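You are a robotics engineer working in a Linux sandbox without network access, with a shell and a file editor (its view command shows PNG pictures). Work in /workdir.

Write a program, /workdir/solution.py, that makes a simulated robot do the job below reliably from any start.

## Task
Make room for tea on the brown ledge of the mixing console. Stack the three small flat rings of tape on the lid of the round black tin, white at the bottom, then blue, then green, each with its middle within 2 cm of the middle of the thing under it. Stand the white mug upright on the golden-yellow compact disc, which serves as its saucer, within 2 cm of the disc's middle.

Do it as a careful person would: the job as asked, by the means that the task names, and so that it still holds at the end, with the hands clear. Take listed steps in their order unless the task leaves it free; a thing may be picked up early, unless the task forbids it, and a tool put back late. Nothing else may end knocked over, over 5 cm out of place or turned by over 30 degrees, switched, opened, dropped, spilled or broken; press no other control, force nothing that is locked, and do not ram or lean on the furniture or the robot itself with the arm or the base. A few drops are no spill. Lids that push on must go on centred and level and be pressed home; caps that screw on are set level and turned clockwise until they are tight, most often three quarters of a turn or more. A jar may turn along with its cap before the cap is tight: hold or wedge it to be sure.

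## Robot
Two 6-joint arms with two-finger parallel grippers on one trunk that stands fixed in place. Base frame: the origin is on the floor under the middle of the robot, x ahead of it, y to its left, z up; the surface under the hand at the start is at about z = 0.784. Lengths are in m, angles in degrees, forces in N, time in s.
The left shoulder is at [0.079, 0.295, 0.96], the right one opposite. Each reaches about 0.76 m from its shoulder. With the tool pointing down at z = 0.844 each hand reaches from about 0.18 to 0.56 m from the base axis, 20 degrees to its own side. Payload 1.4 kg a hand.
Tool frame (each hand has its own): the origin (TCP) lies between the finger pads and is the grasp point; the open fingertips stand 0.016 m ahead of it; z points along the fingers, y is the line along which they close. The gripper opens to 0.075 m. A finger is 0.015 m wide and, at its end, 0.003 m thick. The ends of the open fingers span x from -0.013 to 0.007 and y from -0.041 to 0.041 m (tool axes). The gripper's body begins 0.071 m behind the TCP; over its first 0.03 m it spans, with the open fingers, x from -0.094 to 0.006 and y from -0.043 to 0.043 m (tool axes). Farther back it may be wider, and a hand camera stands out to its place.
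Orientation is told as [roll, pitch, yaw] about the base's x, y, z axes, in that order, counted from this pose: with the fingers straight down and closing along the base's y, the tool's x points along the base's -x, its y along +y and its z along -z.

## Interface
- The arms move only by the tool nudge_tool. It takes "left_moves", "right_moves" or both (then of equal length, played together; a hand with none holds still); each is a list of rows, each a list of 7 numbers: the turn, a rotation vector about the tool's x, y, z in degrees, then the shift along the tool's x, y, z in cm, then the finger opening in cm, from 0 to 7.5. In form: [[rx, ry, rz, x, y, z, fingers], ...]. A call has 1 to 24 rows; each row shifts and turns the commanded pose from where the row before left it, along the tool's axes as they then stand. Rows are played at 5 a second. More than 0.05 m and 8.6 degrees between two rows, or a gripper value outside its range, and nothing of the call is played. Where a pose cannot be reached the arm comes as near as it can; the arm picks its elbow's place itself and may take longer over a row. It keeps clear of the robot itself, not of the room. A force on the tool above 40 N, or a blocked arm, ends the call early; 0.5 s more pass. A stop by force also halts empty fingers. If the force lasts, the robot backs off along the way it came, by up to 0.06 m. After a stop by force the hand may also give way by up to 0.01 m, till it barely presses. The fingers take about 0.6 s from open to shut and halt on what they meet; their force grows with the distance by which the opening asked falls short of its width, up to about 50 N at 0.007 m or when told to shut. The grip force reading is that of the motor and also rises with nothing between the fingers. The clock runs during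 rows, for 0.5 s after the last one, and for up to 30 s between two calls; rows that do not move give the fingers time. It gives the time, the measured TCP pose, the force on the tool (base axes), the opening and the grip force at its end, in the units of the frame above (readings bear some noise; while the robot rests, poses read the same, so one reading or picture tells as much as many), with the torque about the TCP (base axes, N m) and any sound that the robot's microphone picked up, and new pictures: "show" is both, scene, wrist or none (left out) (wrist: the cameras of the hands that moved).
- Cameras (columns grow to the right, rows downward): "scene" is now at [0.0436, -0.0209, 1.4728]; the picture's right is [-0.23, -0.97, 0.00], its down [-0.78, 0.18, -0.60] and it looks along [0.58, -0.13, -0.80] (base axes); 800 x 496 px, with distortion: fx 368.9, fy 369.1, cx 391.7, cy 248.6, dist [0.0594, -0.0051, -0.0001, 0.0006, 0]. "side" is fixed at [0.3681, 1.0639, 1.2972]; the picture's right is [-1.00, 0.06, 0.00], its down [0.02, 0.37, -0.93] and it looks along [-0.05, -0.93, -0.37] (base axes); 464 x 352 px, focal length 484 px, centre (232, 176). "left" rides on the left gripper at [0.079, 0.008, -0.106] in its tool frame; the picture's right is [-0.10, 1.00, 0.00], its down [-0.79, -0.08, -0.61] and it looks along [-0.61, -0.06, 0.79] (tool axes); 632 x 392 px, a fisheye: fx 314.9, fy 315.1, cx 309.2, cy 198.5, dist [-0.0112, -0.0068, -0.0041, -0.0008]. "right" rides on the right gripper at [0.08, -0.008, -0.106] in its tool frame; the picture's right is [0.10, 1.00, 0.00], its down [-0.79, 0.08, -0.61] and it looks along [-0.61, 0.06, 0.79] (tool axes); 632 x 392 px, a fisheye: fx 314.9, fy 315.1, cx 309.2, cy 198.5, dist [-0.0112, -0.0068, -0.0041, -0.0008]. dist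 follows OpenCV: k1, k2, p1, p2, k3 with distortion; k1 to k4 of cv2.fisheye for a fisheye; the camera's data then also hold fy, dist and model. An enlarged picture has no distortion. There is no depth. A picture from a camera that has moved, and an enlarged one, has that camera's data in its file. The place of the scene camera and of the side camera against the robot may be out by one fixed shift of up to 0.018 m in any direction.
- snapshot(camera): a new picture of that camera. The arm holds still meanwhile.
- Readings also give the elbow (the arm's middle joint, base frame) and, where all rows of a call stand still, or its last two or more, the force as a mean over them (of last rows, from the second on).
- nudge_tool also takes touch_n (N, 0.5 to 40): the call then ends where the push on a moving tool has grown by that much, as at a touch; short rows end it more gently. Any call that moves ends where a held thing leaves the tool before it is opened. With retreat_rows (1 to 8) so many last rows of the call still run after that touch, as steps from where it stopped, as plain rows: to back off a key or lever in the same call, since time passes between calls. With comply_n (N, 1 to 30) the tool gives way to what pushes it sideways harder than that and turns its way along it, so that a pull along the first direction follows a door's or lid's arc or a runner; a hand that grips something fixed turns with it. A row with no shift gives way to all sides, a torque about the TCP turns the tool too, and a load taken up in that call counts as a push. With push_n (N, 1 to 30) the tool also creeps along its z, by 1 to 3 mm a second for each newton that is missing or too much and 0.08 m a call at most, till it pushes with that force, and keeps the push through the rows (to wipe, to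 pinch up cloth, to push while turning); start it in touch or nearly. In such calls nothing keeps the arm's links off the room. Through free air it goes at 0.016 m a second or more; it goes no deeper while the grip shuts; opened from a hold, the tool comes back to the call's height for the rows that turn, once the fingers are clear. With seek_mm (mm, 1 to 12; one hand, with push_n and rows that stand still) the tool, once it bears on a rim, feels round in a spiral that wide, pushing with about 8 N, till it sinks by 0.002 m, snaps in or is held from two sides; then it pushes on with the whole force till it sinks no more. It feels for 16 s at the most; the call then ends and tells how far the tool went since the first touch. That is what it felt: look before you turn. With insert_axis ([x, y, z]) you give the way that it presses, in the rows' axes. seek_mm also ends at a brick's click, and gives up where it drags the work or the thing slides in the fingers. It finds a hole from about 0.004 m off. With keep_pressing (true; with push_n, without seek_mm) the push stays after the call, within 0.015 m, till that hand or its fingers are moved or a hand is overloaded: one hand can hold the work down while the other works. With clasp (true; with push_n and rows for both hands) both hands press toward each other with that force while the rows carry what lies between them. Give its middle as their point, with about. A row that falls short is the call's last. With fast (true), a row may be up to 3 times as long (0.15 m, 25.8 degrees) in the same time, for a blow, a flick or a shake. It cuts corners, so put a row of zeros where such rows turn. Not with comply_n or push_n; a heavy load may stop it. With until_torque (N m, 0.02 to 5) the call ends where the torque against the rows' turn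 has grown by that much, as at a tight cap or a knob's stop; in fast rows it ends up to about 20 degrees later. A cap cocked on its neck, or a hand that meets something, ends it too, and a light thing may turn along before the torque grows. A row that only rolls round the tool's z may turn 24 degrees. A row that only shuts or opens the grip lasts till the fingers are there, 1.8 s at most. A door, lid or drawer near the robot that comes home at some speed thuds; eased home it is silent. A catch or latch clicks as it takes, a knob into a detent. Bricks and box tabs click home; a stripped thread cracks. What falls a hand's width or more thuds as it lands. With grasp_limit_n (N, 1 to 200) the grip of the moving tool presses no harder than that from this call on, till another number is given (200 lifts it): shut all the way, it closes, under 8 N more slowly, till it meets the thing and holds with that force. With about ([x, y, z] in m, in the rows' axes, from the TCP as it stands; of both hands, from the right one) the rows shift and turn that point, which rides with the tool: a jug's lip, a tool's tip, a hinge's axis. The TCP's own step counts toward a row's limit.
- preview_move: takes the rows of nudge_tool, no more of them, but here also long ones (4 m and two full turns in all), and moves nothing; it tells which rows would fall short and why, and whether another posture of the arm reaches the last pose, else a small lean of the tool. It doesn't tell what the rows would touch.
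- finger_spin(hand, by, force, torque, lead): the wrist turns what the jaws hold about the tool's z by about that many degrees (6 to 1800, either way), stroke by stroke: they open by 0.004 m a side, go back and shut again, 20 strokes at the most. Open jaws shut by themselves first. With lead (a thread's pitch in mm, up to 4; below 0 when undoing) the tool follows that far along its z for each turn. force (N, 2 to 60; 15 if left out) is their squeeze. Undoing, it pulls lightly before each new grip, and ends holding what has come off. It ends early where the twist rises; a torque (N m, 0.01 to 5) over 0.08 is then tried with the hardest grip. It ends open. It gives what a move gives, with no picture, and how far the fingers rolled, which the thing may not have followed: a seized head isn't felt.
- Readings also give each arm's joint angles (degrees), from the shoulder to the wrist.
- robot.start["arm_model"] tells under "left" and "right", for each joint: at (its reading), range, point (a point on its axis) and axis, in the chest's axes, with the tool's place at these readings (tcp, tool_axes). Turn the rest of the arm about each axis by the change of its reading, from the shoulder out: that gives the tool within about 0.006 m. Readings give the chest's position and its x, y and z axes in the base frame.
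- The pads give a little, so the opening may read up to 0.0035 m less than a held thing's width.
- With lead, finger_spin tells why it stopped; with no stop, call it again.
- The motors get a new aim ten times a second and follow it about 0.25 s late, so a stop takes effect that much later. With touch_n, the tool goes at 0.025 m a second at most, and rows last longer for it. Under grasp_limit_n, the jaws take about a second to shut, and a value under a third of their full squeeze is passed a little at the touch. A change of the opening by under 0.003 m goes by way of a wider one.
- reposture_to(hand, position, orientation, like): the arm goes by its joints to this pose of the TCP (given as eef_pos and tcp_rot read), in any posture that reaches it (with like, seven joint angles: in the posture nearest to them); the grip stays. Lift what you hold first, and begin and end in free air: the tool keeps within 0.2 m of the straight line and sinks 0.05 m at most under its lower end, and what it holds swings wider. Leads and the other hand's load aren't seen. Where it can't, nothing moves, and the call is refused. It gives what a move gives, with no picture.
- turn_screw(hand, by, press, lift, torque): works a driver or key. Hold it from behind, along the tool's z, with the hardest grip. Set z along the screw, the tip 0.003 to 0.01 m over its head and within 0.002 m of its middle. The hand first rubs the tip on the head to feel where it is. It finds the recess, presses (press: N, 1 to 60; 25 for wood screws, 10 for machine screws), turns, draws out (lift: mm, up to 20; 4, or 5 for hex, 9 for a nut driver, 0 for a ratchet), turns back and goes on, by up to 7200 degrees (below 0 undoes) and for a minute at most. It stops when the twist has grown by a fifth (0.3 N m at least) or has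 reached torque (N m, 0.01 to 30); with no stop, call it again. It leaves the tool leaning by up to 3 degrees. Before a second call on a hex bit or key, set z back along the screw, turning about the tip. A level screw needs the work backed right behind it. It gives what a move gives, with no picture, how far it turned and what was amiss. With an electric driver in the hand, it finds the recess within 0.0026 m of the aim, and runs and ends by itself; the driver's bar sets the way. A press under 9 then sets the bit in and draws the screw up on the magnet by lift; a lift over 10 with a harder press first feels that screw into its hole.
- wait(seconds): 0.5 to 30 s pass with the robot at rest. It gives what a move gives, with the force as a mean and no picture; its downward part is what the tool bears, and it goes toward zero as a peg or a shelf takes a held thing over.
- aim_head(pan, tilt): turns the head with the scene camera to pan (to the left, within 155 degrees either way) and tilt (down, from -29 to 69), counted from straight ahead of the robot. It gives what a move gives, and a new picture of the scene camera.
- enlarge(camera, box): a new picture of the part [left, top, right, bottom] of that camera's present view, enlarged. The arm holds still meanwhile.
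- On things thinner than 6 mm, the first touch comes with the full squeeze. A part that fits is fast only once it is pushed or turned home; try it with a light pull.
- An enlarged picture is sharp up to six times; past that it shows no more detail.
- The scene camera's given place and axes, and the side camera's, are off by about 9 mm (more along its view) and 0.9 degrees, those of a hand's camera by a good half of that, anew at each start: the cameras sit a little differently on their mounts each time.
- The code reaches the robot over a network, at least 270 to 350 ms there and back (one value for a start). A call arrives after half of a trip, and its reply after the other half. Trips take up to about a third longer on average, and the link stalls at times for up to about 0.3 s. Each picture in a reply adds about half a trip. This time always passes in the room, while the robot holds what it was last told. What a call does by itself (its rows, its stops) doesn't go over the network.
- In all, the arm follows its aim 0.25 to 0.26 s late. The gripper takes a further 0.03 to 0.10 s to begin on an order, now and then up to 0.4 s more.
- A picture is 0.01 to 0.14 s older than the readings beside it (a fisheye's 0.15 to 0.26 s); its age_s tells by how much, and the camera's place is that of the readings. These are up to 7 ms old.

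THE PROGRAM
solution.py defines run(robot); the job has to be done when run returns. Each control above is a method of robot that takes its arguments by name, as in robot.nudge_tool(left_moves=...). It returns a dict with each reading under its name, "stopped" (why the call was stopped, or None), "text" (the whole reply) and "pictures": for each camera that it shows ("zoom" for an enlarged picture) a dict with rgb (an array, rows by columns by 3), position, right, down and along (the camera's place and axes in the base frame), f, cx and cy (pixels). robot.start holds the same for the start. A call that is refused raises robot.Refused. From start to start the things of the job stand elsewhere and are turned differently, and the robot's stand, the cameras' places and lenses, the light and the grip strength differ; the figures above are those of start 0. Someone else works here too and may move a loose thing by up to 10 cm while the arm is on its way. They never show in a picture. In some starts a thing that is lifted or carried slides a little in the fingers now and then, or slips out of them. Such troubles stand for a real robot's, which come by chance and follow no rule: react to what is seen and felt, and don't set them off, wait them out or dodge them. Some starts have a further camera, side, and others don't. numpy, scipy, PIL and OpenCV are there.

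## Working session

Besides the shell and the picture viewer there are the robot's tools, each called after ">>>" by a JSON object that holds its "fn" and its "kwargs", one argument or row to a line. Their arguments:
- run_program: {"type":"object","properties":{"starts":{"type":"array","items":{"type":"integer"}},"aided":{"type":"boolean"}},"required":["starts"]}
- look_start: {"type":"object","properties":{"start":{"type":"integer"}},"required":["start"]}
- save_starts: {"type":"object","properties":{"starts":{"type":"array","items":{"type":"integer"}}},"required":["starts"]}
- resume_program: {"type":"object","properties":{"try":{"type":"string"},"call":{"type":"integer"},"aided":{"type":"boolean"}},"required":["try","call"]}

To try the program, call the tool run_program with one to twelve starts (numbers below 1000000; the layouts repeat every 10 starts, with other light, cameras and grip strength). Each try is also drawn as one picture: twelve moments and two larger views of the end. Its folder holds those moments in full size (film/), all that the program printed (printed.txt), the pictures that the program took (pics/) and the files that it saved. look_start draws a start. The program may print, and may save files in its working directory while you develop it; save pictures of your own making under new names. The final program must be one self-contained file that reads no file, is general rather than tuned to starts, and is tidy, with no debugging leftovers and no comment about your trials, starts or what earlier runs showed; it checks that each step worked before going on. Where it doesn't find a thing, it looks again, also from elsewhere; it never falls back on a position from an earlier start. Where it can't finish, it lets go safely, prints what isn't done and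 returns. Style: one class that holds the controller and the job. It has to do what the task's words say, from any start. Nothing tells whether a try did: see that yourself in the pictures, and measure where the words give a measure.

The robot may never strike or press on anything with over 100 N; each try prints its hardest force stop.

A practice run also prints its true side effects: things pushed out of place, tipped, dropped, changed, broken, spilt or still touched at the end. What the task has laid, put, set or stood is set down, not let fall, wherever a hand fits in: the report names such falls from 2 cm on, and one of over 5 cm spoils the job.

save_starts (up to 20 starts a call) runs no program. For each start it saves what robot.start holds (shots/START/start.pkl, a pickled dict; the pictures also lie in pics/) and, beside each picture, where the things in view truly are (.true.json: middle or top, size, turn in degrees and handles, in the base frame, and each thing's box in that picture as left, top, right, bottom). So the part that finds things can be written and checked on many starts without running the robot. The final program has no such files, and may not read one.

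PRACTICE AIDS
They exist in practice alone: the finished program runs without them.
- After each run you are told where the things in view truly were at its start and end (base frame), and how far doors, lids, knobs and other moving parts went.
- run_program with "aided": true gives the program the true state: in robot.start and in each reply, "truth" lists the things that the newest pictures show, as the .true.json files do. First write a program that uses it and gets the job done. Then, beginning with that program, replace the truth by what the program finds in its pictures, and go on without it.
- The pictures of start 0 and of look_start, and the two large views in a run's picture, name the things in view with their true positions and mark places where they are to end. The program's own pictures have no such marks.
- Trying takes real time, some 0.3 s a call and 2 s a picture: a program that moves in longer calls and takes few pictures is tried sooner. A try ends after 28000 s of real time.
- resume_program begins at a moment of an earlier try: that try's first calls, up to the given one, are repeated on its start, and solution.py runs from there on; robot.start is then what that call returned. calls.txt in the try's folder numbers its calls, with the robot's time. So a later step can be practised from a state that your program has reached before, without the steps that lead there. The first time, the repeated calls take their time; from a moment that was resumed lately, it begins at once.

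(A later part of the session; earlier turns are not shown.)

```bash
cd /workdir && wc -l main.py dev.py && sed -n 1,380p main.py
```

```text
 1045 main.py
   61 dev.py
 1106 total
"""Stack three tape rings on a tin, then stand a mug on a compact disc.

The head camera surveys the ledge before and after every step. Each grasp and
each setting down is guided by the hand's own camera, which fits the known
outline of the thing to the picture and so measures both where the thing is and
how the hand truly leans. Lengths are in metres, in the robot's base frame.
"""
from copy import copy
from types import SimpleNamespace

import cv2
import numpy as np
from scipy.ndimage import maximum_filter
from scipy.spatial.transform import Rotation

UP = np.array([0.0, 0.0, 1.0])

# The things of the job. A thing's place is the middle of its foot.
RINGS = ("white", "blue", "green")
RING_R, RING_HOLE_R, RING_H = 0.0258, 0.0128, 0.007
RADIUS = dict.fromkeys(RINGS, RING_R) | {"tin": 0.0468, "disc": 0.0597, "mug": 0.039}
HEIGHT = dict.fromkeys(RINGS, RING_H) | {"tin": 0.030, "disc": 0.001, "mug": 0.095}
MUG_WALL = 0.004
MUG_HANDLE = np.array([(0.050, 0.079), (0.060, 0.078), (0.068, 0.072), (0.072, 0.062),
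                       (0.070, 0.050), (0.063, 0.040), (0.053, 0.031)])  # radius, height
MUG_OFFSET = 0.009  # axis off the disc's middle, so that mug and handle as a whole are centred too
PINCH_DEPTH = 0.026
RING_PLAY, MUG_PLAY = 0.009, 0.010  # how far off its base's middle a thing may be left

# The console, seen from the middle of its ledge: x, y, half sizes, turn, bottom, top.
LEDGE_Z = 0.786
LEDGE_HALF = np.array([0.100, 0.2885])
FURNITURE = (
    (-0.140, 0.000, 0.035, 0.600, 0, -0.1, 0.006),    # armrest
    (0.000, 0.600, 0.100, 0.290, 0, -0.1, 0.008),     # keys and trackpad
    (0.000, -0.320, 0.300, 0.025, 0, -0.1, 0.025),    # side cheek
    (0.185, 0.278, 0.055, 0.035, 0, -0.1, 0.060),     # volume controller
    (0.430, 0.000, 0.200, 0.600, 0, -0.1, 0.070),     # equaliser
    (0.125, -0.350, 0.180, 0.125, 42, 0.140, 0.195),  # laptop on its stand
)

# The robot. Hand measures are in the tool frame, y counted from a finger's inner face.
SHOULDER = {"left": np.array([0.06, 0.30, 0.96]), "right": np.array([0.06, -0.30, 0.96])}
UPPER_ARM, FOREARM, WRIST_LINK = 0.264, 0.252, 0.074
WRIST = np.array([-0.044, 0.0, -0.1664])
CAMERA = np.array([0.080, 0.0, -0.106])
TIP = np.array([0.0055, 0.0, 0.0152])  # the fingers' lowest corner when the hand leans forward
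FINGER_OUTLINE = np.array([(-0.020, 0, -0.001), (-0.0055, 0, 0.0148), (0.005, 0, 0.0152),
                           (0.0058, 0.0024, 0.0152), (0.0049, 0.0077, -0.0103),
                           (0.0016, 0.0198, -0.0335)])
FINGER_SECTIONS = ((0.0152, -0.006, 0.0025), (0.002, -0.018, 0.0055), (-0.010, -0.033, 0.008),
                   (-0.022, -0.050, 0.015), (-0.034, -0.070, 0.023), (-0.043, -0.094, 0.032),
                   (-0.060, -0.094, 0.032))  # z, front x, thickness
HAND_BOXES = (((-0.094, -0.05, -0.085), (0.006, 0.05, -0.060)),    # rail
              ((-0.094, -0.03, -0.140), (-0.014, 0.03, -0.085)),   # motor
              ((-0.150, -0.04, -0.200), (-0.014, 0.04, -0.130)),   # wrist
              ((-0.014, -0.01, -0.130), (0.070, 0.01, -0.115)),    # camera stalk
              ((0.066, -0.02, -0.135), (0.100, 0.02, -0.100)))     # camera
OPEN = {"ring": 0.068, "mug": 0.044}
RELEASE = {"ring": 0.064, "mug": 0.030}
HELD_WIDTH = {"ring": (0.035, 0.056), "mug": (0.0012, 0.020)}
GRIP_N = {"ring": 25, "mug": 60}
GRIP_PLAY = {"ring": (0.005, 0.007, 0.0035), "mug": (0.007, 0.007, 0.007)}  # ahead, aside, up
HOVER = {"ring": 0.024, "mug": 0.036}  # the loaded arm sags by a third of this
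MAX_LAG = 0.021  # how far below the soft arm its aim may lie, which bounds its push
CLEAR = 0.55  # the quality of a fit whose outline leaves no doubt
ATTEMPTS = 16


def turn(vector):
    """Rotation matrix of a rotation vector in radians."""
    return Rotation.from_rotvec(vector).as_matrix()


def turn_of(matrix):
    return Rotation.from_matrix(matrix).as_rotvec()


def orientation(roll, pitch, yaw):
    """The tool's axes for roll, pitch and yaw in degrees, as the robot counts them."""
    base = Rotation.from_euler("xyz", [roll, pitch, yaw], degrees=True).as_matrix()
    return base @ np.diag([-1.0, 1.0, -1.0])


def heading(degrees):
    return np.array([np.cos(np.radians(degrees)), np.sin(np.radians(degrees)), 0.0])


def bearing(vector):
    return np.degrees(np.arctan2(vector[1], vector[0]))


def flat_distance(a, b):
    return float(np.hypot(*(a - b)[:2]))


def uprighting(axis):
    """The shortest turn that sets an axis upright, as a rotation vector."""
    normal = np.cross(axis, UP)
    return normal * np.arctan2(np.linalg.norm(normal), axis[2]) / (np.linalg.norm(normal) + 1e-12)


def circle(radius, height, count):
    """Points of a level circle about the z axis, and their tangents."""
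    angle = np.linspace(0, 2 * np.pi, count, endpoint=False)
    cos, sin, zero = np.cos(angle), np.sin(angle), np.zeros(count)
    return np.c_[radius * cos, radius * sin, zero + height], np.c_[-sin, cos, zero]


def polyline(corners, counts):
    """Points along a chain of lines, and their tangents."""
    corners = np.asarray(corners, float)
    points, tangents = [], []
    for a, b, count in zip(corners, corners[1:], counts):
        points.append(a + np.outer((np.arange(count) + 0.5) / count, b - a))
        tangents.append(np.tile((b - a) / np.linalg.norm(b - a), (count, 1)))
    return np.vstack(points), np.vstack(tangents)


def joined(parts):
    return tuple(np.vstack(column) for column in zip(*parts))


def kind_of(name):
    return "ring" if name in RINGS else name


def label(name):
    return f"{name} ring" if name in RINGS else name


def body(name):
    """Points on a round thing's two rims, from the middle of its foot."""
    return np.vstack([circle(RADIUS[name], height, 24)[0] for height in (0, HEIGHT[name])])


def handle_points(degrees, aside=0.0):
    """Points along the mug's handle when it stands at a bearing, from the middle of the mug's foot."""
    return (np.outer(MUG_HANDLE[:, 0], heading(degrees)) + np.outer(MUG_HANDLE[:, 1], UP)
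            + aside * heading(degrees + 90))


class TeaLedge:
    """The controller and the job. A step that goes wrong raises RuntimeError and is tried anew."""

    def __init__(self, robot):
        self.robot = robot
        self.readings = dict(robot.start)
        self.hands = {side: self.new_hand(side) for side in SHOULDER}
        self.ledge = None       # the ledge's middle and turn
        self.head = None        # the head's pan and tilt, and its whole view from there
        self.places = {}        # where the things were last surveyed
        self.handle = 0.0       # bearing of the mug's handle
        self.stack = []         # the rings on the tin, from the bottom up

    # ------------------------------------------------------------------ moving

    def new_hand(self, side):
        hand = SimpleNamespace(
            side=side, opening=0.075, parked=False,
            mount=None,          # where the fingers are for the hand's camera
            level=np.eye(3),     # from the turn that the joints read to the true one
            shift=np.zeros(3),   # from the survey's places to those that the joints read
            misses=[],           # the places and yaws at which a step went wrong
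            load=None)           # the held thing: its name, and its foot and axis from the fingertips
        hand.aim_pos, hand.aim_rot = self.read_pose(hand)
        return hand

    def read_pose(self, hand):
        return (np.array(self.readings[f"{hand.side}_eef_pos"]),
                orientation(*self.readings[f"{hand.side}_tcp_rot"]))

    def pose(self, hand):
        """The fingertips' place and the tool's axes, with the lean that the camera measured."""
        pos, rot = self.read_pose(hand)
        rot = hand.level @ rot
        return pos + rot @ TIP, rot

    def play(self, hand, rows, **options):
        reply = self.robot.nudge_tool(**{f"{hand.side}_moves": rows}, **options)
        self.readings.update(reply)
        return reply["stopped"]

    def move(self, hand, tip, rot, step=0.03, **options):
        """Take the fingertips straight to a pose, easing in and out, by about a step a row."""
        hand.parked = False
        start_pos, start_rot = hand.aim_pos, hand.aim_rot
        shift = tip - rot @ TIP - start_pos
        swing = turn_of(start_rot.T @ hand.level.T @ rot)
        count = 2 + int(np.ceil(max(np.linalg.norm(shift) / step, np.linalg.norm(swing) / np.radians(5.5))))
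        marks = np.linspace(0, 1, count + 1)
        marks -= 0.4 * np.sin(2 * np.pi * marks) / (2 * np.pi)
        rows = [[*np.degrees(swing * (b - a)),
                 *((start_rot @ turn(swing * a)).T @ shift * (b - a) * 100), hand.opening * 100]
                for a, b in zip(marks, marks[1:])]
        stopped = None
        for first in range(0, count, 24):
            stopped = stopped or self.play(hand, np.array(rows[first:first + 24]).tolist(), **options)
        got = self.read_pose(hand)[0] - start_pos
        share = np.clip(got @ shift / (shift @ shift + 1e-9), 0, 1) if stopped else 1.0
        hand.aim_pos, hand.aim_rot = start_pos + share * shift, start_rot @ turn(share * swing)
        self.check_hold(hand)
        if "touch_n" not in options and (stopped or np.linalg.norm(got - shift) > 0.04):
            raise RuntimeError(f"the {hand.side} hand did not get there: {stopped or 'it fell short'}")

    def set_fingers(self, hand, opening, **options):
        hand.opening = opening
        self.play(hand, [[0, 0, 0, 0, 0, 0, opening * 100]] * 3, **options)

    def check_hold(self, hand):
        if hand.load:
            low, high = HELD_WIDTH[kind_of(hand.load.name)]
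            if not low <= self.readings[f"{hand.side}_opening"] <= high:
                name, hand.load = hand.load.name, None
                raise RuntimeError(f"the {label(name)} is not in the fingers")

    def lower(self, hand, tip, rot, touch):
        """Come down on a point in stages, steering out the arm's drift.

        With touch, aim a little lower till the soft arm stays behind, then take the push off again.
        """
        bias, last = np.zeros(3), 0.007 if touch else 0.0
        for height in (0.030, 0.016, last, last, last, last):
            goal = tip + height * UP
            error = goal - self.pose(hand)[0]
            if error[2] < -0.003 or (height == last and np.linalg.norm(error[:2 if touch else 3]) > 0.0025):
                self.move(hand, goal + bias, rot, step=0.008)
                bias = np.clip(bias + np.clip(goal - self.pose(hand)[0], -0.008, 0.008), -0.014, 0.014)
        if touch:
            for depth in (0.005, 0.008, 0.011):
                self.move(hand, tip + bias - depth * UP, rot, step=0.004)
                above = self.pose(hand)[0][2] - tip[2]
                if (above < 0.0025 and above + depth > 0.0035) or above + depth - bias[2] > MAX_LAG:
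                    break
            self.move(hand, np.r_[(tip + bias)[:2], self.pose(hand)[0][2]], rot)

    def rise(self, hand, height):
        tip = self.pose(hand)[0]
        if tip[2] < height:
            self.move(hand, np.r_[tip[:2], height], hand.level @ hand.aim_rot, step=0.012)

    def gate(self, hand, point):
        """A high pose near the robot, on the way between the park and a point."""
        yaw = bearing(point - SHOULDER[hand.side])
        yaw = max(yaw, 15) if hand.side == "right" else yaw
        return SHOULDER[hand.side] + 0.24 * heading(yaw) + 0.06 * UP, orientation(0, -15, yaw)

    def park(self, hand):
        """Draw the empty hand up, back and aside, out of the head camera's view."""
        if hand.parked:
            return
        tip = self.pose(hand)[0]
        self.rise(hand, min(tip[2] + 0.04, LEDGE_Z + 0.125))
        tip, rot = self.pose(hand)
        if tip[2] < LEDGE_Z + 0.115:
            back = tip - rot[:, 2] * (LEDGE_Z + 0.135 - tip[2]) / -rot[2, 2]
            self.move(hand, back, hand.level @ hand.aim_rot)
        hand.opening = OPEN["ring"]
        if tip[2] < 1.0 and (hand.side == "right" or tip[2] < 0.93):
            self.move(hand, *self.gate(hand, tip))
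        yaw = 42 if hand.side == "left" else -42
        self.move(hand, SHOULDER[hand.side] + 0.20 * heading(yaw) + 0.06 * UP, orientation(0, -10, yaw))
        hand.parked = True

    # ---------------------------------------------------------------- pictures

    @staticmethod
    def new_view(picture):
        return SimpleNamespace(
            pos=np.array(picture["position"]), model=picture.get("model"), dist=picture.get("dist"),
            axes=np.array([picture["right"], picture["down"], picture["along"]]),
            focal=np.array([picture["f"], picture.get("fy", picture["f"])]),
            centre=np.array([picture["cx"], picture["cy"]]),
            image=np.log(picture["rgb"].astype(np.float32) + 15),
            free=np.ones(picture["rgb"].shape[:2], np.uint8), tensors={})

    def picture(self, camera, box=None):
        if box is None:
            return self.new_view(self.robot.snapshot(camera=camera)["pictures"][camera])
        reply = self.robot.enlarge(camera=camera, box=[int(edge) for edge in box])
        return self.new_view(reply["pictures"]["zoom"])

    def hand_view(self, hand, box=None):
        """A picture of the hand's camera, placed by the fingers it shows, with those masked."""
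        view = self.picture(hand.side, box)
        pos, rot = self.read_pose(hand)
        view.pos, view.axes = rot.T @ (view.pos - pos), view.axes @ rot
        opening = self.readings[f"{hand.side}_opening"]
        if hand.mount is None:
            hand.mount = self.find_mount(view, opening)
        shift, swing = hand.mount
        view.pos, view.axes = swing.T @ (view.pos - shift), view.axes @ swing
        for part in self.hand_parts(opening)[:-len(HAND_BOXES) + 1]:
            self.hide(view, part)
        rot = hand.level @ rot
        view.pos, view.axes = pos + rot @ view.pos, view.axes @ rot.T
        return view

    def find_mount(self, view, opening):
        """Where the fingers truly are for this camera: a shift and a turn in the tool frame."""
        outline = joined(polyline((FINGER_OUTLINE + [0, opening / 2, 0]) * [1, side, 1], (8, 5, 2, 10, 10))
                         for side in (1, -1))
        across, along = np.arange(-0.016, 0.0161, 0.001), np.arange(-0.021, 0.0211, 0.003)
        shifts = np.stack(np.meshgrid(across, across, along), -1).reshape(-1, 3) @ view.axes
        scores = self.edge_scores(view, shifts[:, None] + outline[0], outline[1], 0.0006).mean(1)
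        fit = self.refine(view, lambda eye: outline, shifts[scores.argmax()], 0.02, (0.01, 0.01, 0.01), 0.0015)
        if fit.quality < 0.3:
            raise RuntimeError("the fingers are not to be made out in the hand's camera")
        return fit.pos, fit.rot

    @staticmethod
    def project(view, points):
        x, y, z = np.moveaxis((points - view.pos) @ view.axes.T, -1, 0)
        if view.model == "fisheye":
            radius = np.hypot(x, y) + 1e-12
            angle = np.arctan2(radius, z)
            scale = angle * np.polyval([*view.dist[::-1], 1], np.minimum(angle, 1.3) ** 2) / radius
        else:
            scale = 1 / np.maximum(z, 1e-3)
            if view.model == "radial":
                square = np.minimum((x * x + y * y) * scale ** 2, 4)
                scale = scale * np.polyval([view.dist[4], view.dist[1], view.dist[0], 1], square)
        return np.stack([x * scale, y * scale], -1) * view.focal + view.centre

    def hide(self, view, points):
        """Leave the picture of a convex body out of all later fits."""
        hull = cv2.convexHull(np.clip(self.project(view, points), -4000, 4000).astype(np.int32))
        cv2.fillConvexPoly(view.free, hull, 0)
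        cv2.polylines(view.free, [hull], True, 0, int(view.focal[0] / 110) + 2)

    @staticmethod
    def lookup(view, image, pixels):
        """An image's values at pixels, and which of those are in plain view."""
        rows, columns = view.free.shape
        u, v = np.rint(pixels[..., 0]).astype(int), np.rint(pixels[..., 1]).astype(int)
        inside = (u > 1) & (u < columns - 2) & (v > 1) & (v < rows - 2)
        u, v = u * inside, v * inside
        return image[v, u], inside & (view.free[v, u] > 0)

    @staticmethod
    def pixels_per_metre(view, points):
        return view.focal[0] / np.linalg.norm(points.reshape(-1, 3).mean(0) - view.pos)

    def directions(self, view, points, tangents):
        pixels = self.project(view, points)
        along = self.project(view, points + 1e-4 * tangents) - pixels
        return pixels, along / (np.linalg.norm(along, axis=-1, keepdims=True) + 1e-12)

    def edge_scores(self, view, points, tangents, blur):
        """For each outline point, how clearly an edge runs along it: up to 1, and 0 where hidden."""
        sigma = round(max(0.8, blur * self.pixels_per_metre(view, points)), 1)
        if sigma not in view.tensors:
            smooth = cv2.GaussianBlur(view.image, (0, 0), sigma)
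            gx, gy = (cv2.Sobel(smooth, -1, *order, scale=sigma / 8) for order in ((1, 0), (0, 1)))
            view.tensors[sigma] = np.dstack([(a * b).sum(2) for a, b in ((gx, gx), (gx, gy), (gy, gy))])
        pixels, along = self.directions(view, points, tangents)
        tensor, seen = self.lookup(view, view.tensors[sigma], pixels)
        (xx, xy, yy), (tx, ty) = np.moveaxis(tensor, -1, 0), np.moveaxis(along, -1, 0)
        lengthwise = np.sqrt(np.abs(tx * tx * xx + 2 * tx * ty * xy + ty * ty * yy))
        crosswise = np.sqrt(np.abs(xx + yy - lengthwise ** 2))
        return seen * (crosswise - lengthwise) / (crosswise + lengthwise + 0.04)

    def nearest_edges(self, view, smooth, points, tangents, reach):
        """The edges beside outline points: their pixels, their normals and how clear they are."""
        pixels, along = self.directions(view, points, tangents)
        normals = np.c_[-along[:, 1], along[:, 0]]
        offsets = np.arange(-np.ceil(reach) - 1, np.ceil(reach) + 1.01, 0.5)
        lines = pixels[:, None] + offsets[:, None] * normals[:, None]
        profile = sum(cv2.remap(smooth, (lines + aside * along[:, None]).astype(np.float32), None,
                                cv2.INTER_LINEAR, borderMode=cv2.BORDER_REPLICATE)
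                      for aside in (-1.5, 0, 1.5)) / 3
        slope = np.linalg.norm(profile[:, 2:] - profile[:, :-2], axis=2)
        before, here, after = slope[:, :-2], slope[:, 1:-1], slope[:, 2:]
        usable = (here >= after) & (here > before) & self.lookup(view, view.free, lines[:, 2:-2])[1]
        merit = usable * here / (here + 0.06) * np.exp(-0.5 * (offsets[2:-2] / reach) ** 2)
        best = np.arange(len(points)), merit.argmax(1)
        bend = before[best] - 2 * here[best] + after[best] - 1e-9
        offset = offsets[2:-2][best[1]] + 0.25 * np.clip((before[best] - after[best]) / bend, -1, 1)
        weight = here[best] / (here[best] + 0.04) * usable[best] * self.lookup(view, view.free, pixels)[1]
        return pixels + offset[:, None] * normals, normals, weight
```

```bash
cd /workdir && sed -n 380,720p main.py
```

```text
        return pixels + offset[:, None] * normals, normals, weight

    def refine(self, view, outline, start, shift_sigma, turn_sigma, reach):
        """Fit an outline's pose to the edges near it, held loosely to where it started."""
        scale = self.pixels_per_metre(view, start)
        smooth = cv2.GaussianBlur(view.image, (0, 0), max(0.7, 0.0002 * scale))
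        prior = np.diag(1 / np.r_[np.ones(3) * shift_sigma, turn_sigma])
        noise = max(0.4, 0.0003 * scale)
        pos, rot = start.copy(), np.eye(3)
        for narrowing in (1, 1, 0.7, 0.7, 0.5, 0.5, 0.3, 0.3, 0.2):
            width = max(1.2, reach * narrowing * scale)
            points, tangents = (part @ rot.T for part in outline(rot.T @ (view.pos - pos)))
            edges, normals, weight = self.nearest_edges(view, smooth, pos + points, tangents, width)
            for _ in range(3):
                pixels = self.project(view, pos + points)
                nudges = [*np.eye(3), *(np.cross(axis, points) for axis in np.eye(3))]
                jacobian = np.column_stack([((self.project(view, pos + points + 1e-5 * nudge) - pixels)
                                             * normals).sum(1) / 1e-5 for nudge in nudges])
                miss = ((edges - pixels) * normals).sum(1)
                trust = weight / noise / np.sqrt(1 + (2.5 * miss / width) ** 2) * 0.5
                change = np.linalg.lstsq(np.vstack([trust[:, None] * jacobian, prior]),
                                         np.r_[trust * miss, -prior @ np.r_[pos - start, turn_of(rot)]],
                                         rcond=None)[0]
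                pos, rot, points = pos + change[:3], turn(change[3:]) @ rot, points @ turn(change[3:]).T
        points, tangents = (part @ rot.T for part in outline(rot.T @ (view.pos - pos)))
        seen = self.lookup(view, view.free, self.project(view, pos + points))[1]
        quality = self.edge_scores(view, pos + points, tangents, 0.0004).sum() / max(seen.sum(), 1)
        return SimpleNamespace(pos=pos, rot=rot, quality=quality, seen=seen.mean())

    # ---------------------------------------------------------- finding things

    @staticmethod
    def outline(name, eye, count=48):
        """The edges of a thing that show from an eye, given from the middle of its foot."""
        radius, height = RADIUS[name], HEIGHT[name]
        rim, tangents = circle(radius, height, count)
        if name == "mug":  # the near lip stands out against the inside only
            rim[rim[:, :2] @ eye[:2] > radius ** 2, :2] *= 1 - MUG_WALL / radius
        parts = [(rim, tangents)]
        if name != "disc":
            foot, tangents = circle(radius - 0.0005 * (name == "mug"), 0.003 * (name == "mug"), count)
            near = foot[:, :2] @ eye[:2] > radius ** 2
            parts.append((foot[near], tangents[near]))
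        if name in RINGS:
            floor, tangents = circle(RING_HOLE_R, 0, count // 2)
            through = np.hypot(*(floor + (eye - floor) * height / eye[2])[:, :2].T) < RING_HOLE_R - 0.0015
            parts += [circle(RING_HOLE_R, height, count // 2), (floor[through], tangents[through])]
        elif name == "disc":
            parts.append(circle(0.018, height, count // 4))
        else:
            spread = np.degrees(np.arccos(min(1.0, radius / np.hypot(*eye[:2]))))
            for side in (spread, -spread):
                edge = radius * heading(bearing(eye) + side)
                parts.append(polyline([edge + 0.1 * height * UP, edge + 0.9 * height * UP],
                                      [int(count * height * 3) + 1]))
        return joined(parts)

    def colours(self, view, name, fit):
        """The logarithm of the colours that show on a thing, and of those beside it."""
        radius, height = RADIUS[name], HEIGHT[name]
        eye = fit.rot.T @ (view.pos - fit.pos)
        rim = circle(radius, 0, 32)[0]
        near = rim @ eye > 0
        if name in ("tin", "mug"):
            own = np.vstack([rim[rim @ eye > 0.4 * radius * np.hypot(*eye[:2])] + share * height * UP
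                             for share in (0.3, 0.5, 0.7)])
        else:
            own = np.vstack([rim * share + height * UP for share in (0.65, 0.75, 0.85)])
        beside = rim * (1 + 0.008 / radius) + np.outer(~near, height * UP)
        smooth = cv2.blur(view.image, (3, 3))
        samples = (self.lookup(view, smooth, self.project(view, fit.pos + points @ fit.rot.T))
                   for points in (own, beside[near] if name == "tin" else beside))
        return [values[seen] for values, seen in samples]

    def looks_like(self, view, name, fit):
        on_it, round_it = self.colours(view, name, fit)
        if min(len(on_it), len(round_it)) < 3:
            return False
        own = np.median(on_it, 0)
        red, green, blue = own - np.median(round_it, 0)
        if name in RINGS and fit.quality < 0.6 and np.ptp(np.percentile(on_it.max(1), (15, 85))) > 0.45:
            return False
        is_green = own[1] - max(own[0], own[2]) > 0.06 and green - red > 0.15
        is_blue = own[2] - own[0] > 0.15 and own[2] > own[1] and blue - red > 0.4
        return {"green": is_green, "blue": is_blue,
                "white": green > -0.15 and blue - red > -0.2 and not is_green and not is_blue,
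                "mug": green > -0.5 and blue - red > -0.25, "tin": red < -0.2,
                "disc": own[1] - own[2] > 0.2 and green - blue > 0.1}[name]

    def candidates(self, view, name, middle, half, heights):
        """The places within a rectangle where a thing's outline matches the picture best."""
        step = 0.002 if name in RINGS else 0.003
        xs, ys = (np.arange(-size, size + step / 2, step) for size in np.ones(2) * half)
        grid = middle + np.stack(np.meshgrid(xs, ys, heights, indexing="ij"), -1)
        eye = view.pos - middle
        points, tangents = self.outline(name, np.array([max(np.hypot(*eye[:2]), 0.07), 0, eye[2]]), 20)
        scores = []
        for places in np.array_split(grid.reshape(-1, 3), 1 + grid.size // 12000):
            toward = np.arctan2(*(view.pos - places)[:, 1::-1].T)
            facing = Rotation.from_euler("z", toward).as_matrix().transpose(0, 2, 1)
            scores.append(self.edge_scores(view, places[:, None] + points @ facing, tangents @ facing,
                                           0.65 * step).mean(1))
        scores = np.concatenate(scores).reshape(grid.shape[:3])
        peaks = (scores == maximum_filter(scores, (5, 5, 1))) & (scores > 0.1)
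        return grid[peaks][np.argsort(-scores[peaks])]

    def find(self, view, name, middle, half, heights=(0.0,), lean=0.08, lift=0.012, starts=None):
        """The pose of a thing near a place, or None where the picture does not show it there.

        Lean and lift tell how far it may be from upright and from the heights tried.
        Close by the place, a very clear outline counts even where glare hides the colour.
        """
        if starts is None:
            starts = self.candidates(view, name, middle, half, heights)
        best_score, best = 0.33, None
        for start in starts[:7]:
            fit = self.refine(view, lambda eye: self.outline(name, eye), start, (0.012, 0.012, lift),
                              (lean, lean, 1e-4), 0.003)
            score = fit.quality * (fit.seen > (0.15 if lift < 0.002 else 0.25))
            if not self.looks_like(view, name, fit):
                score -= 0.2 if np.max(half) < 0.02 else 1
            if score > best_score:
                best_score, best = score, fit
        return best

    def find_askew(self, view, name, middle, half, heights, lean):
        """As find, but a ring that shows poorly lying level is also tried tilted every way."""
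        best = self.find(view, name, middle, half, heights, lean)
        if name not in RINGS or (best and best.quality > CLEAR):
            return best
        for tilt in [turn(angle * heading(towards)) for angle in (0.25, 0.55) for towards in range(0, 360, 45)]:
            tilted = copy(view)
            tilted.pos, tilted.axes = middle + (view.pos - middle) @ tilt, view.axes @ tilt
            fit = self.find(tilted, name, middle, min(half, 0.03), heights)
            if fit and fit.quality > max(CLEAR, best.quality if best else 0):
                fit.pos, fit.rot = middle + tilt @ (fit.pos - middle), tilt @ fit.rot
                best = fit
        return best

    def find_ledge(self, view):
        corners = np.array([(-1, -1, 0), (1, -1, 0), (1, 1, 0), (-1, 1, 0), (-1, -1, 0)]) * [*LEDGE_HALF, 0]
        points, tangents = polyline(corners, (20, 30, 20, 30))
        grid = np.stack(np.meshgrid(np.arange(0.3, 0.6, 0.004), np.arange(-0.22, 0.22, 0.004), [LEDGE_Z]), -1)
        grid = grid.reshape(-1, 3)
        redness = cv2.blur(2 * view.image[..., 0] - view.image[..., 2], (7, 7))
        outward = np.cross(tangents, UP) * 0.012
        best_score, best = 0.15, None
        for yaw in np.radians(np.arange(-8, 8.1, 2)):
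            rot = turn(yaw * UP)
            outlines = grid[:, None] + points @ rot.T
            inner, outer = (self.lookup(view, redness, self.project(view, outlines + side * outward @ rot.T))[0]
                            for side in (-1, 1))
            scores = (self.edge_scores(view, outlines, tangents @ rot.T, 0.004)
                      + np.clip(inner - outer, -0.3, 0.3)).mean(1)
            if scores.max() > best_score:
                best_score, best = scores.max(), SimpleNamespace(pos=grid[scores.argmax()], rot=rot)
        return best

    def find_handle(self, view, pos):
        """The bearing at which the mug's handle stands out lightest from what lies beside it."""
        bearings = np.arange(-180, 180, 5)
        points = pos + np.array([handle_points(degrees) for degrees in bearings])
        light, seen = self.lookup(view, cv2.blur(view.image[..., 2], (3, 3)), self.project(view, points))
        beside = np.maximum(np.roll(light, 5, 0), np.roll(light, -5, 0))
        return float(bearings[(np.clip(light - beside, -0.5, 0.8) * seen).sum(1).argmax()])

    @staticmethod
    def at_height(view, pos, height):
        """A place slid along its line of sight to a known height."""
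        return view.pos + (pos - view.pos) * (height - view.pos[2]) / (pos[2] - view.pos[2])

    def scan(self, view, found):
        """Add the things that a picture shows to those found so far. Tall ones hide the others."""
        middle, half = self.ledge.pos, LEDGE_HALF + [0.06, 0.05]
        for name in ("mug", "tin", "disc"):
            known = name in found
            fit = self.find(view, name, *((found[name], 0.03) if known else (middle, half)), lean=0.03)
            if fit is None:
                continue
            if not known:
                found[name] = self.at_height(view, fit.pos, LEDGE_Z)
            if name == "tin":
                self.scan_lid(view, fit.pos, found)
            if name != "disc":
                self.hide(view, fit.pos + body(name) @ fit.rot.T)
            if name == "mug":
                self.handle = self.handle if known else self.find_handle(view, fit.pos)
                self.hide(view, fit.pos + np.vstack([handle_points(self.handle, aside) + lift * UP
                                                     for aside in (-0.01, 0.01) for lift in (-0.007, 0.007)]))
        starts = self.candidates(view, RINGS[0], middle, half, (0.0,))
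        for name in RINGS:
            fit = name not in found and self.find(view, name, middle, half, lean=0.03, starts=starts)
            if fit and fit.quality > 0.48:
                found[name] = self.at_height(view, fit.pos, LEDGE_Z)

    def scan_lid(self, view, tin, found):
        """Add the rings that show on the tin's lid, from the top of the stack down."""
        for name in [ring for ring in RINGS if ring not in self.stack] + self.stack[::-1]:
            below = self.stack.index(name) if name in self.stack else len(self.stack)
            seat = tin + (HEIGHT["tin"] + below * RING_H) * UP
            fit = name not in found and self.find(view, name, seat, 0.044, lean=0.05)
            offset = fit and self.at_height(view, fit.pos, seat[2]) - tin
            if fit and np.hypot(*offset[:2]) < RADIUS["tin"]:
                found[name] = found["tin"] + offset
                self.hide(view, fit.pos + body(name) @ fit.rot.T)

    def head_view(self, pan, tilt):
        """An enlarged picture of the ledge from the head, or None where the ledge does not show."""
        if self.head is None or self.head.aim != (pan, tilt):
            reply = self.robot.aim_head(pan=pan, tilt=tilt)
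            self.readings.update(reply)
            self.head = SimpleNamespace(aim=(pan, tilt), view=self.new_view(reply["pictures"]["scene"]))
        self.ledge = self.ledge or self.find_ledge(self.head.view)
        return self.ledge and self.picture("scene", self.ledge_box(self.head.view))

    def views(self):
        """Pictures of the ledge, from ever more places for as long as more are asked for."""
        for pan, tilt in ((0, 60), (-12, 54)):
            view = self.head_view(pan, tilt)
            if view:
                yield view
        for side, across, yaw in (("left", 0.14, -50), ("right", -0.10, 50),
                                  ("left", 0.20, 0), ("right", -0.14, 20)) if self.ledge else ():
            hand = self.hands[side]
            tip = self.ledge.pos + self.ledge.rot @ [0.0, across, 0.15]
            self.move(hand, *self.gate(hand, tip))
            self.move(hand, tip, orientation(0, -32, yaw))
            view = self.hand_view(hand)
            self.park(hand)
            yield view

    def ledge_box(self, view):
        corners = [(x, y, z) for x in (-0.17, 0.19) for y in (-0.35, 0.35) for z in (0, 0.03)]
        pixels = self.project(view, self.ledge.pos + np.array(corners) @ self.ledge.rot.T)
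        return [*np.maximum(pixels.min(0), 0), *np.minimum(pixels.max(0), view.free.shape[::-1])]

    def survey(self):
        """Clear the view, then find the large things, what is stacked on the tin and the next ring."""
        for hand in self.hands.values():
            self.park(hand)
        found = {}
        for view in self.views():
            self.scan(view, found)
            on_tin = [name for name in RINGS if name in found and found[name][2] > LEDGE_Z + 0.02]
            stack = [name for name in self.stack if name in on_tin or name not in found]
            stack += [name for name in on_tin if name not in stack]
            wanted = ["mug", "tin", "disc", *stack[-1:]]
            if tuple(stack) == RINGS[:len(stack)]:
                wanted += RINGS[len(stack):len(stack) + 1]
            missing = [name for name in wanted if name not in found]
            if not missing:
                self.places, self.stack = found, stack
                return
        self.places = {}
        raise RuntimeError("not found: " + (", ".join(map(label, missing)) if self.ledge else "the ledge"))

    def sight(self, hand, name, near, half):
        """Measure a thing with the hand's camera, and from it how the hand truly leans."""
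        box = (150, 0, 470, 320) if name in ("mug", "disc") else (180, 0, 440, 260)
        view = self.hand_view(hand, None if half > 0.1 else box)
        self.hide_foreground(hand, view, name, near)
        if hand.load:
            self.sight_load(hand, view)
        if hand.load and name == "disc":  # mostly hidden, but known to lie level with the mug's old place
            fit = self.find(view, name, near, half, lean=0.02, lift=0.001)
        else:
            heights = (-0.012, 0.0, 0.012) if half > 0.02 else (0.0,)
            fit = self.find_askew(view, name, near, half, heights, lean=0.04 if hand.load else 0.08)
        if fit is None:  # a ring that has just gone behind something is still where it was last seen
            return near if name in RINGS and half < 0.02 and self.in_view(view, name, near) < 0.5 else None
        if name in RINGS and (fit.seen < 0.6 or np.linalg.norm(turn_of(fit.rot)) > np.radians(8)):
            return fit.pos  # half hidden or leaning itself, it tells nothing about the hand's lean
        tcp = self.read_pose(hand)[0]
        hand.level = fit.rot.T @ hand.level
        return tcp + fit.rot.T @ (fit.pos - tcp)

    def in_view(self, view, name, pos):
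        """The share of a thing that a picture would show at a place."""
        return self.lookup(view, view.free, self.project(view, pos + body(name)))[1].mean()

    def hide_foreground(self, hand, view, name, near):
        """Mask the tall things that stand between the hand's camera and a thing."""
        for group in (["mug"], ["tin", *self.stack]):
            pos = self.places[group[0]] + hand.shift
            held = hand.load and hand.load.name in group
            if name not in group and not held and flat_distance(pos, view.pos) < flat_distance(near, view.pos):
                self.hide(view, hand.shift + np.vstack([self.places[other] + body(other)
                                                        for other in group if other in self.places]))

    def as_surveyed(self, hand, name):
        """Whether the hand's camera shows the large things round a thing where they were surveyed."""
        view = self.hand_view(hand)
        shown = []
        for other in ("mug", "tin", "disc"):
            pos = self.places[other] + hand.shift
            close = other != name and flat_distance(self.places[other], self.places[name]) < 0.25
            if close and self.in_view(view, other, pos) > 0.5:
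                shown.append(self.find(view, other, pos, 0.012) is not None)
            if other != "disc":
                self.hide(view, pos + body(other))
        return any(shown) and all(shown)

    def sight_load(self, hand, view):
        """Measure how the held thing sits in the fingers, and mask it."""
        load = hand.load
        tip, rot = self.pose(hand)
        foot, lean = tip + rot @ load.foot, turn(-uprighting(rot @ load.axis))
        fit = self.find_askew(view, load.name, foot, 0.012, (-0.008, 0.0), lean=0.2)
        if fit:
            foot, lean = fit.pos, fit.rot
            load.foot, load.axis = rot.T @ (foot - tip), rot.T @ lean[:, 2]
        self.hide(view, foot + body(load.name) @ lean.T)

    # ---------------------------------------------------------------- planning

    @staticmethod
    def hand_parts(opening):
        """The hand as convex bodies, each given by points on its edges, in the tool frame."""
        parts = []
        for side in (1, -1):
            sections = [np.array([(x, side * (opening / 2 + y), z) for x in np.linspace(front, 0.0058, 5)
                                  for y in (0, thick)]) for z, front, thick in FINGER_SECTIONS]
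            parts += [np.vstack(pair) for pair in zip(sections, sections[1:])]
        for low, high in HAND_BOXES:
            axes = [np.linspace(a, b, count) for a, b, count in zip(low, high, (5, 4, 2))]
            parts.append(np.stack(np.meshgrid(*axes), -1).reshape(-1, 3))
        return parts

    def obstacles(self, without):
        """Upright rounded boxes: middle, half sizes, rounding, bearing, bottom, top."""
        yaw = bearing(self.ledge.rot[:, 0])
        boxes = [(self.ledge.pos + self.ledge.rot @ [x, y, 0], (dx, dy), 0, yaw + angle,
                  LEDGE_Z + bottom, LEDGE_Z + top) for x, y, dx, dy, angle, bottom, top in FURNITURE]
        for name, pos in self.places.items():
            if name not in (*without, "disc", "spot"):
                boxes.append((pos, (0, 0), RADIUS[name], 0, 0, pos[2] + HEIGHT[name]))
        if "mug" not in without:
            boxes.append((self.places["mug"] + 0.055 * heading(self.handle), (0.016, 0), 0.007,
                          self.handle, LEDGE_Z + 0.02, LEDGE_Z + 0.085))
        return boxes
```

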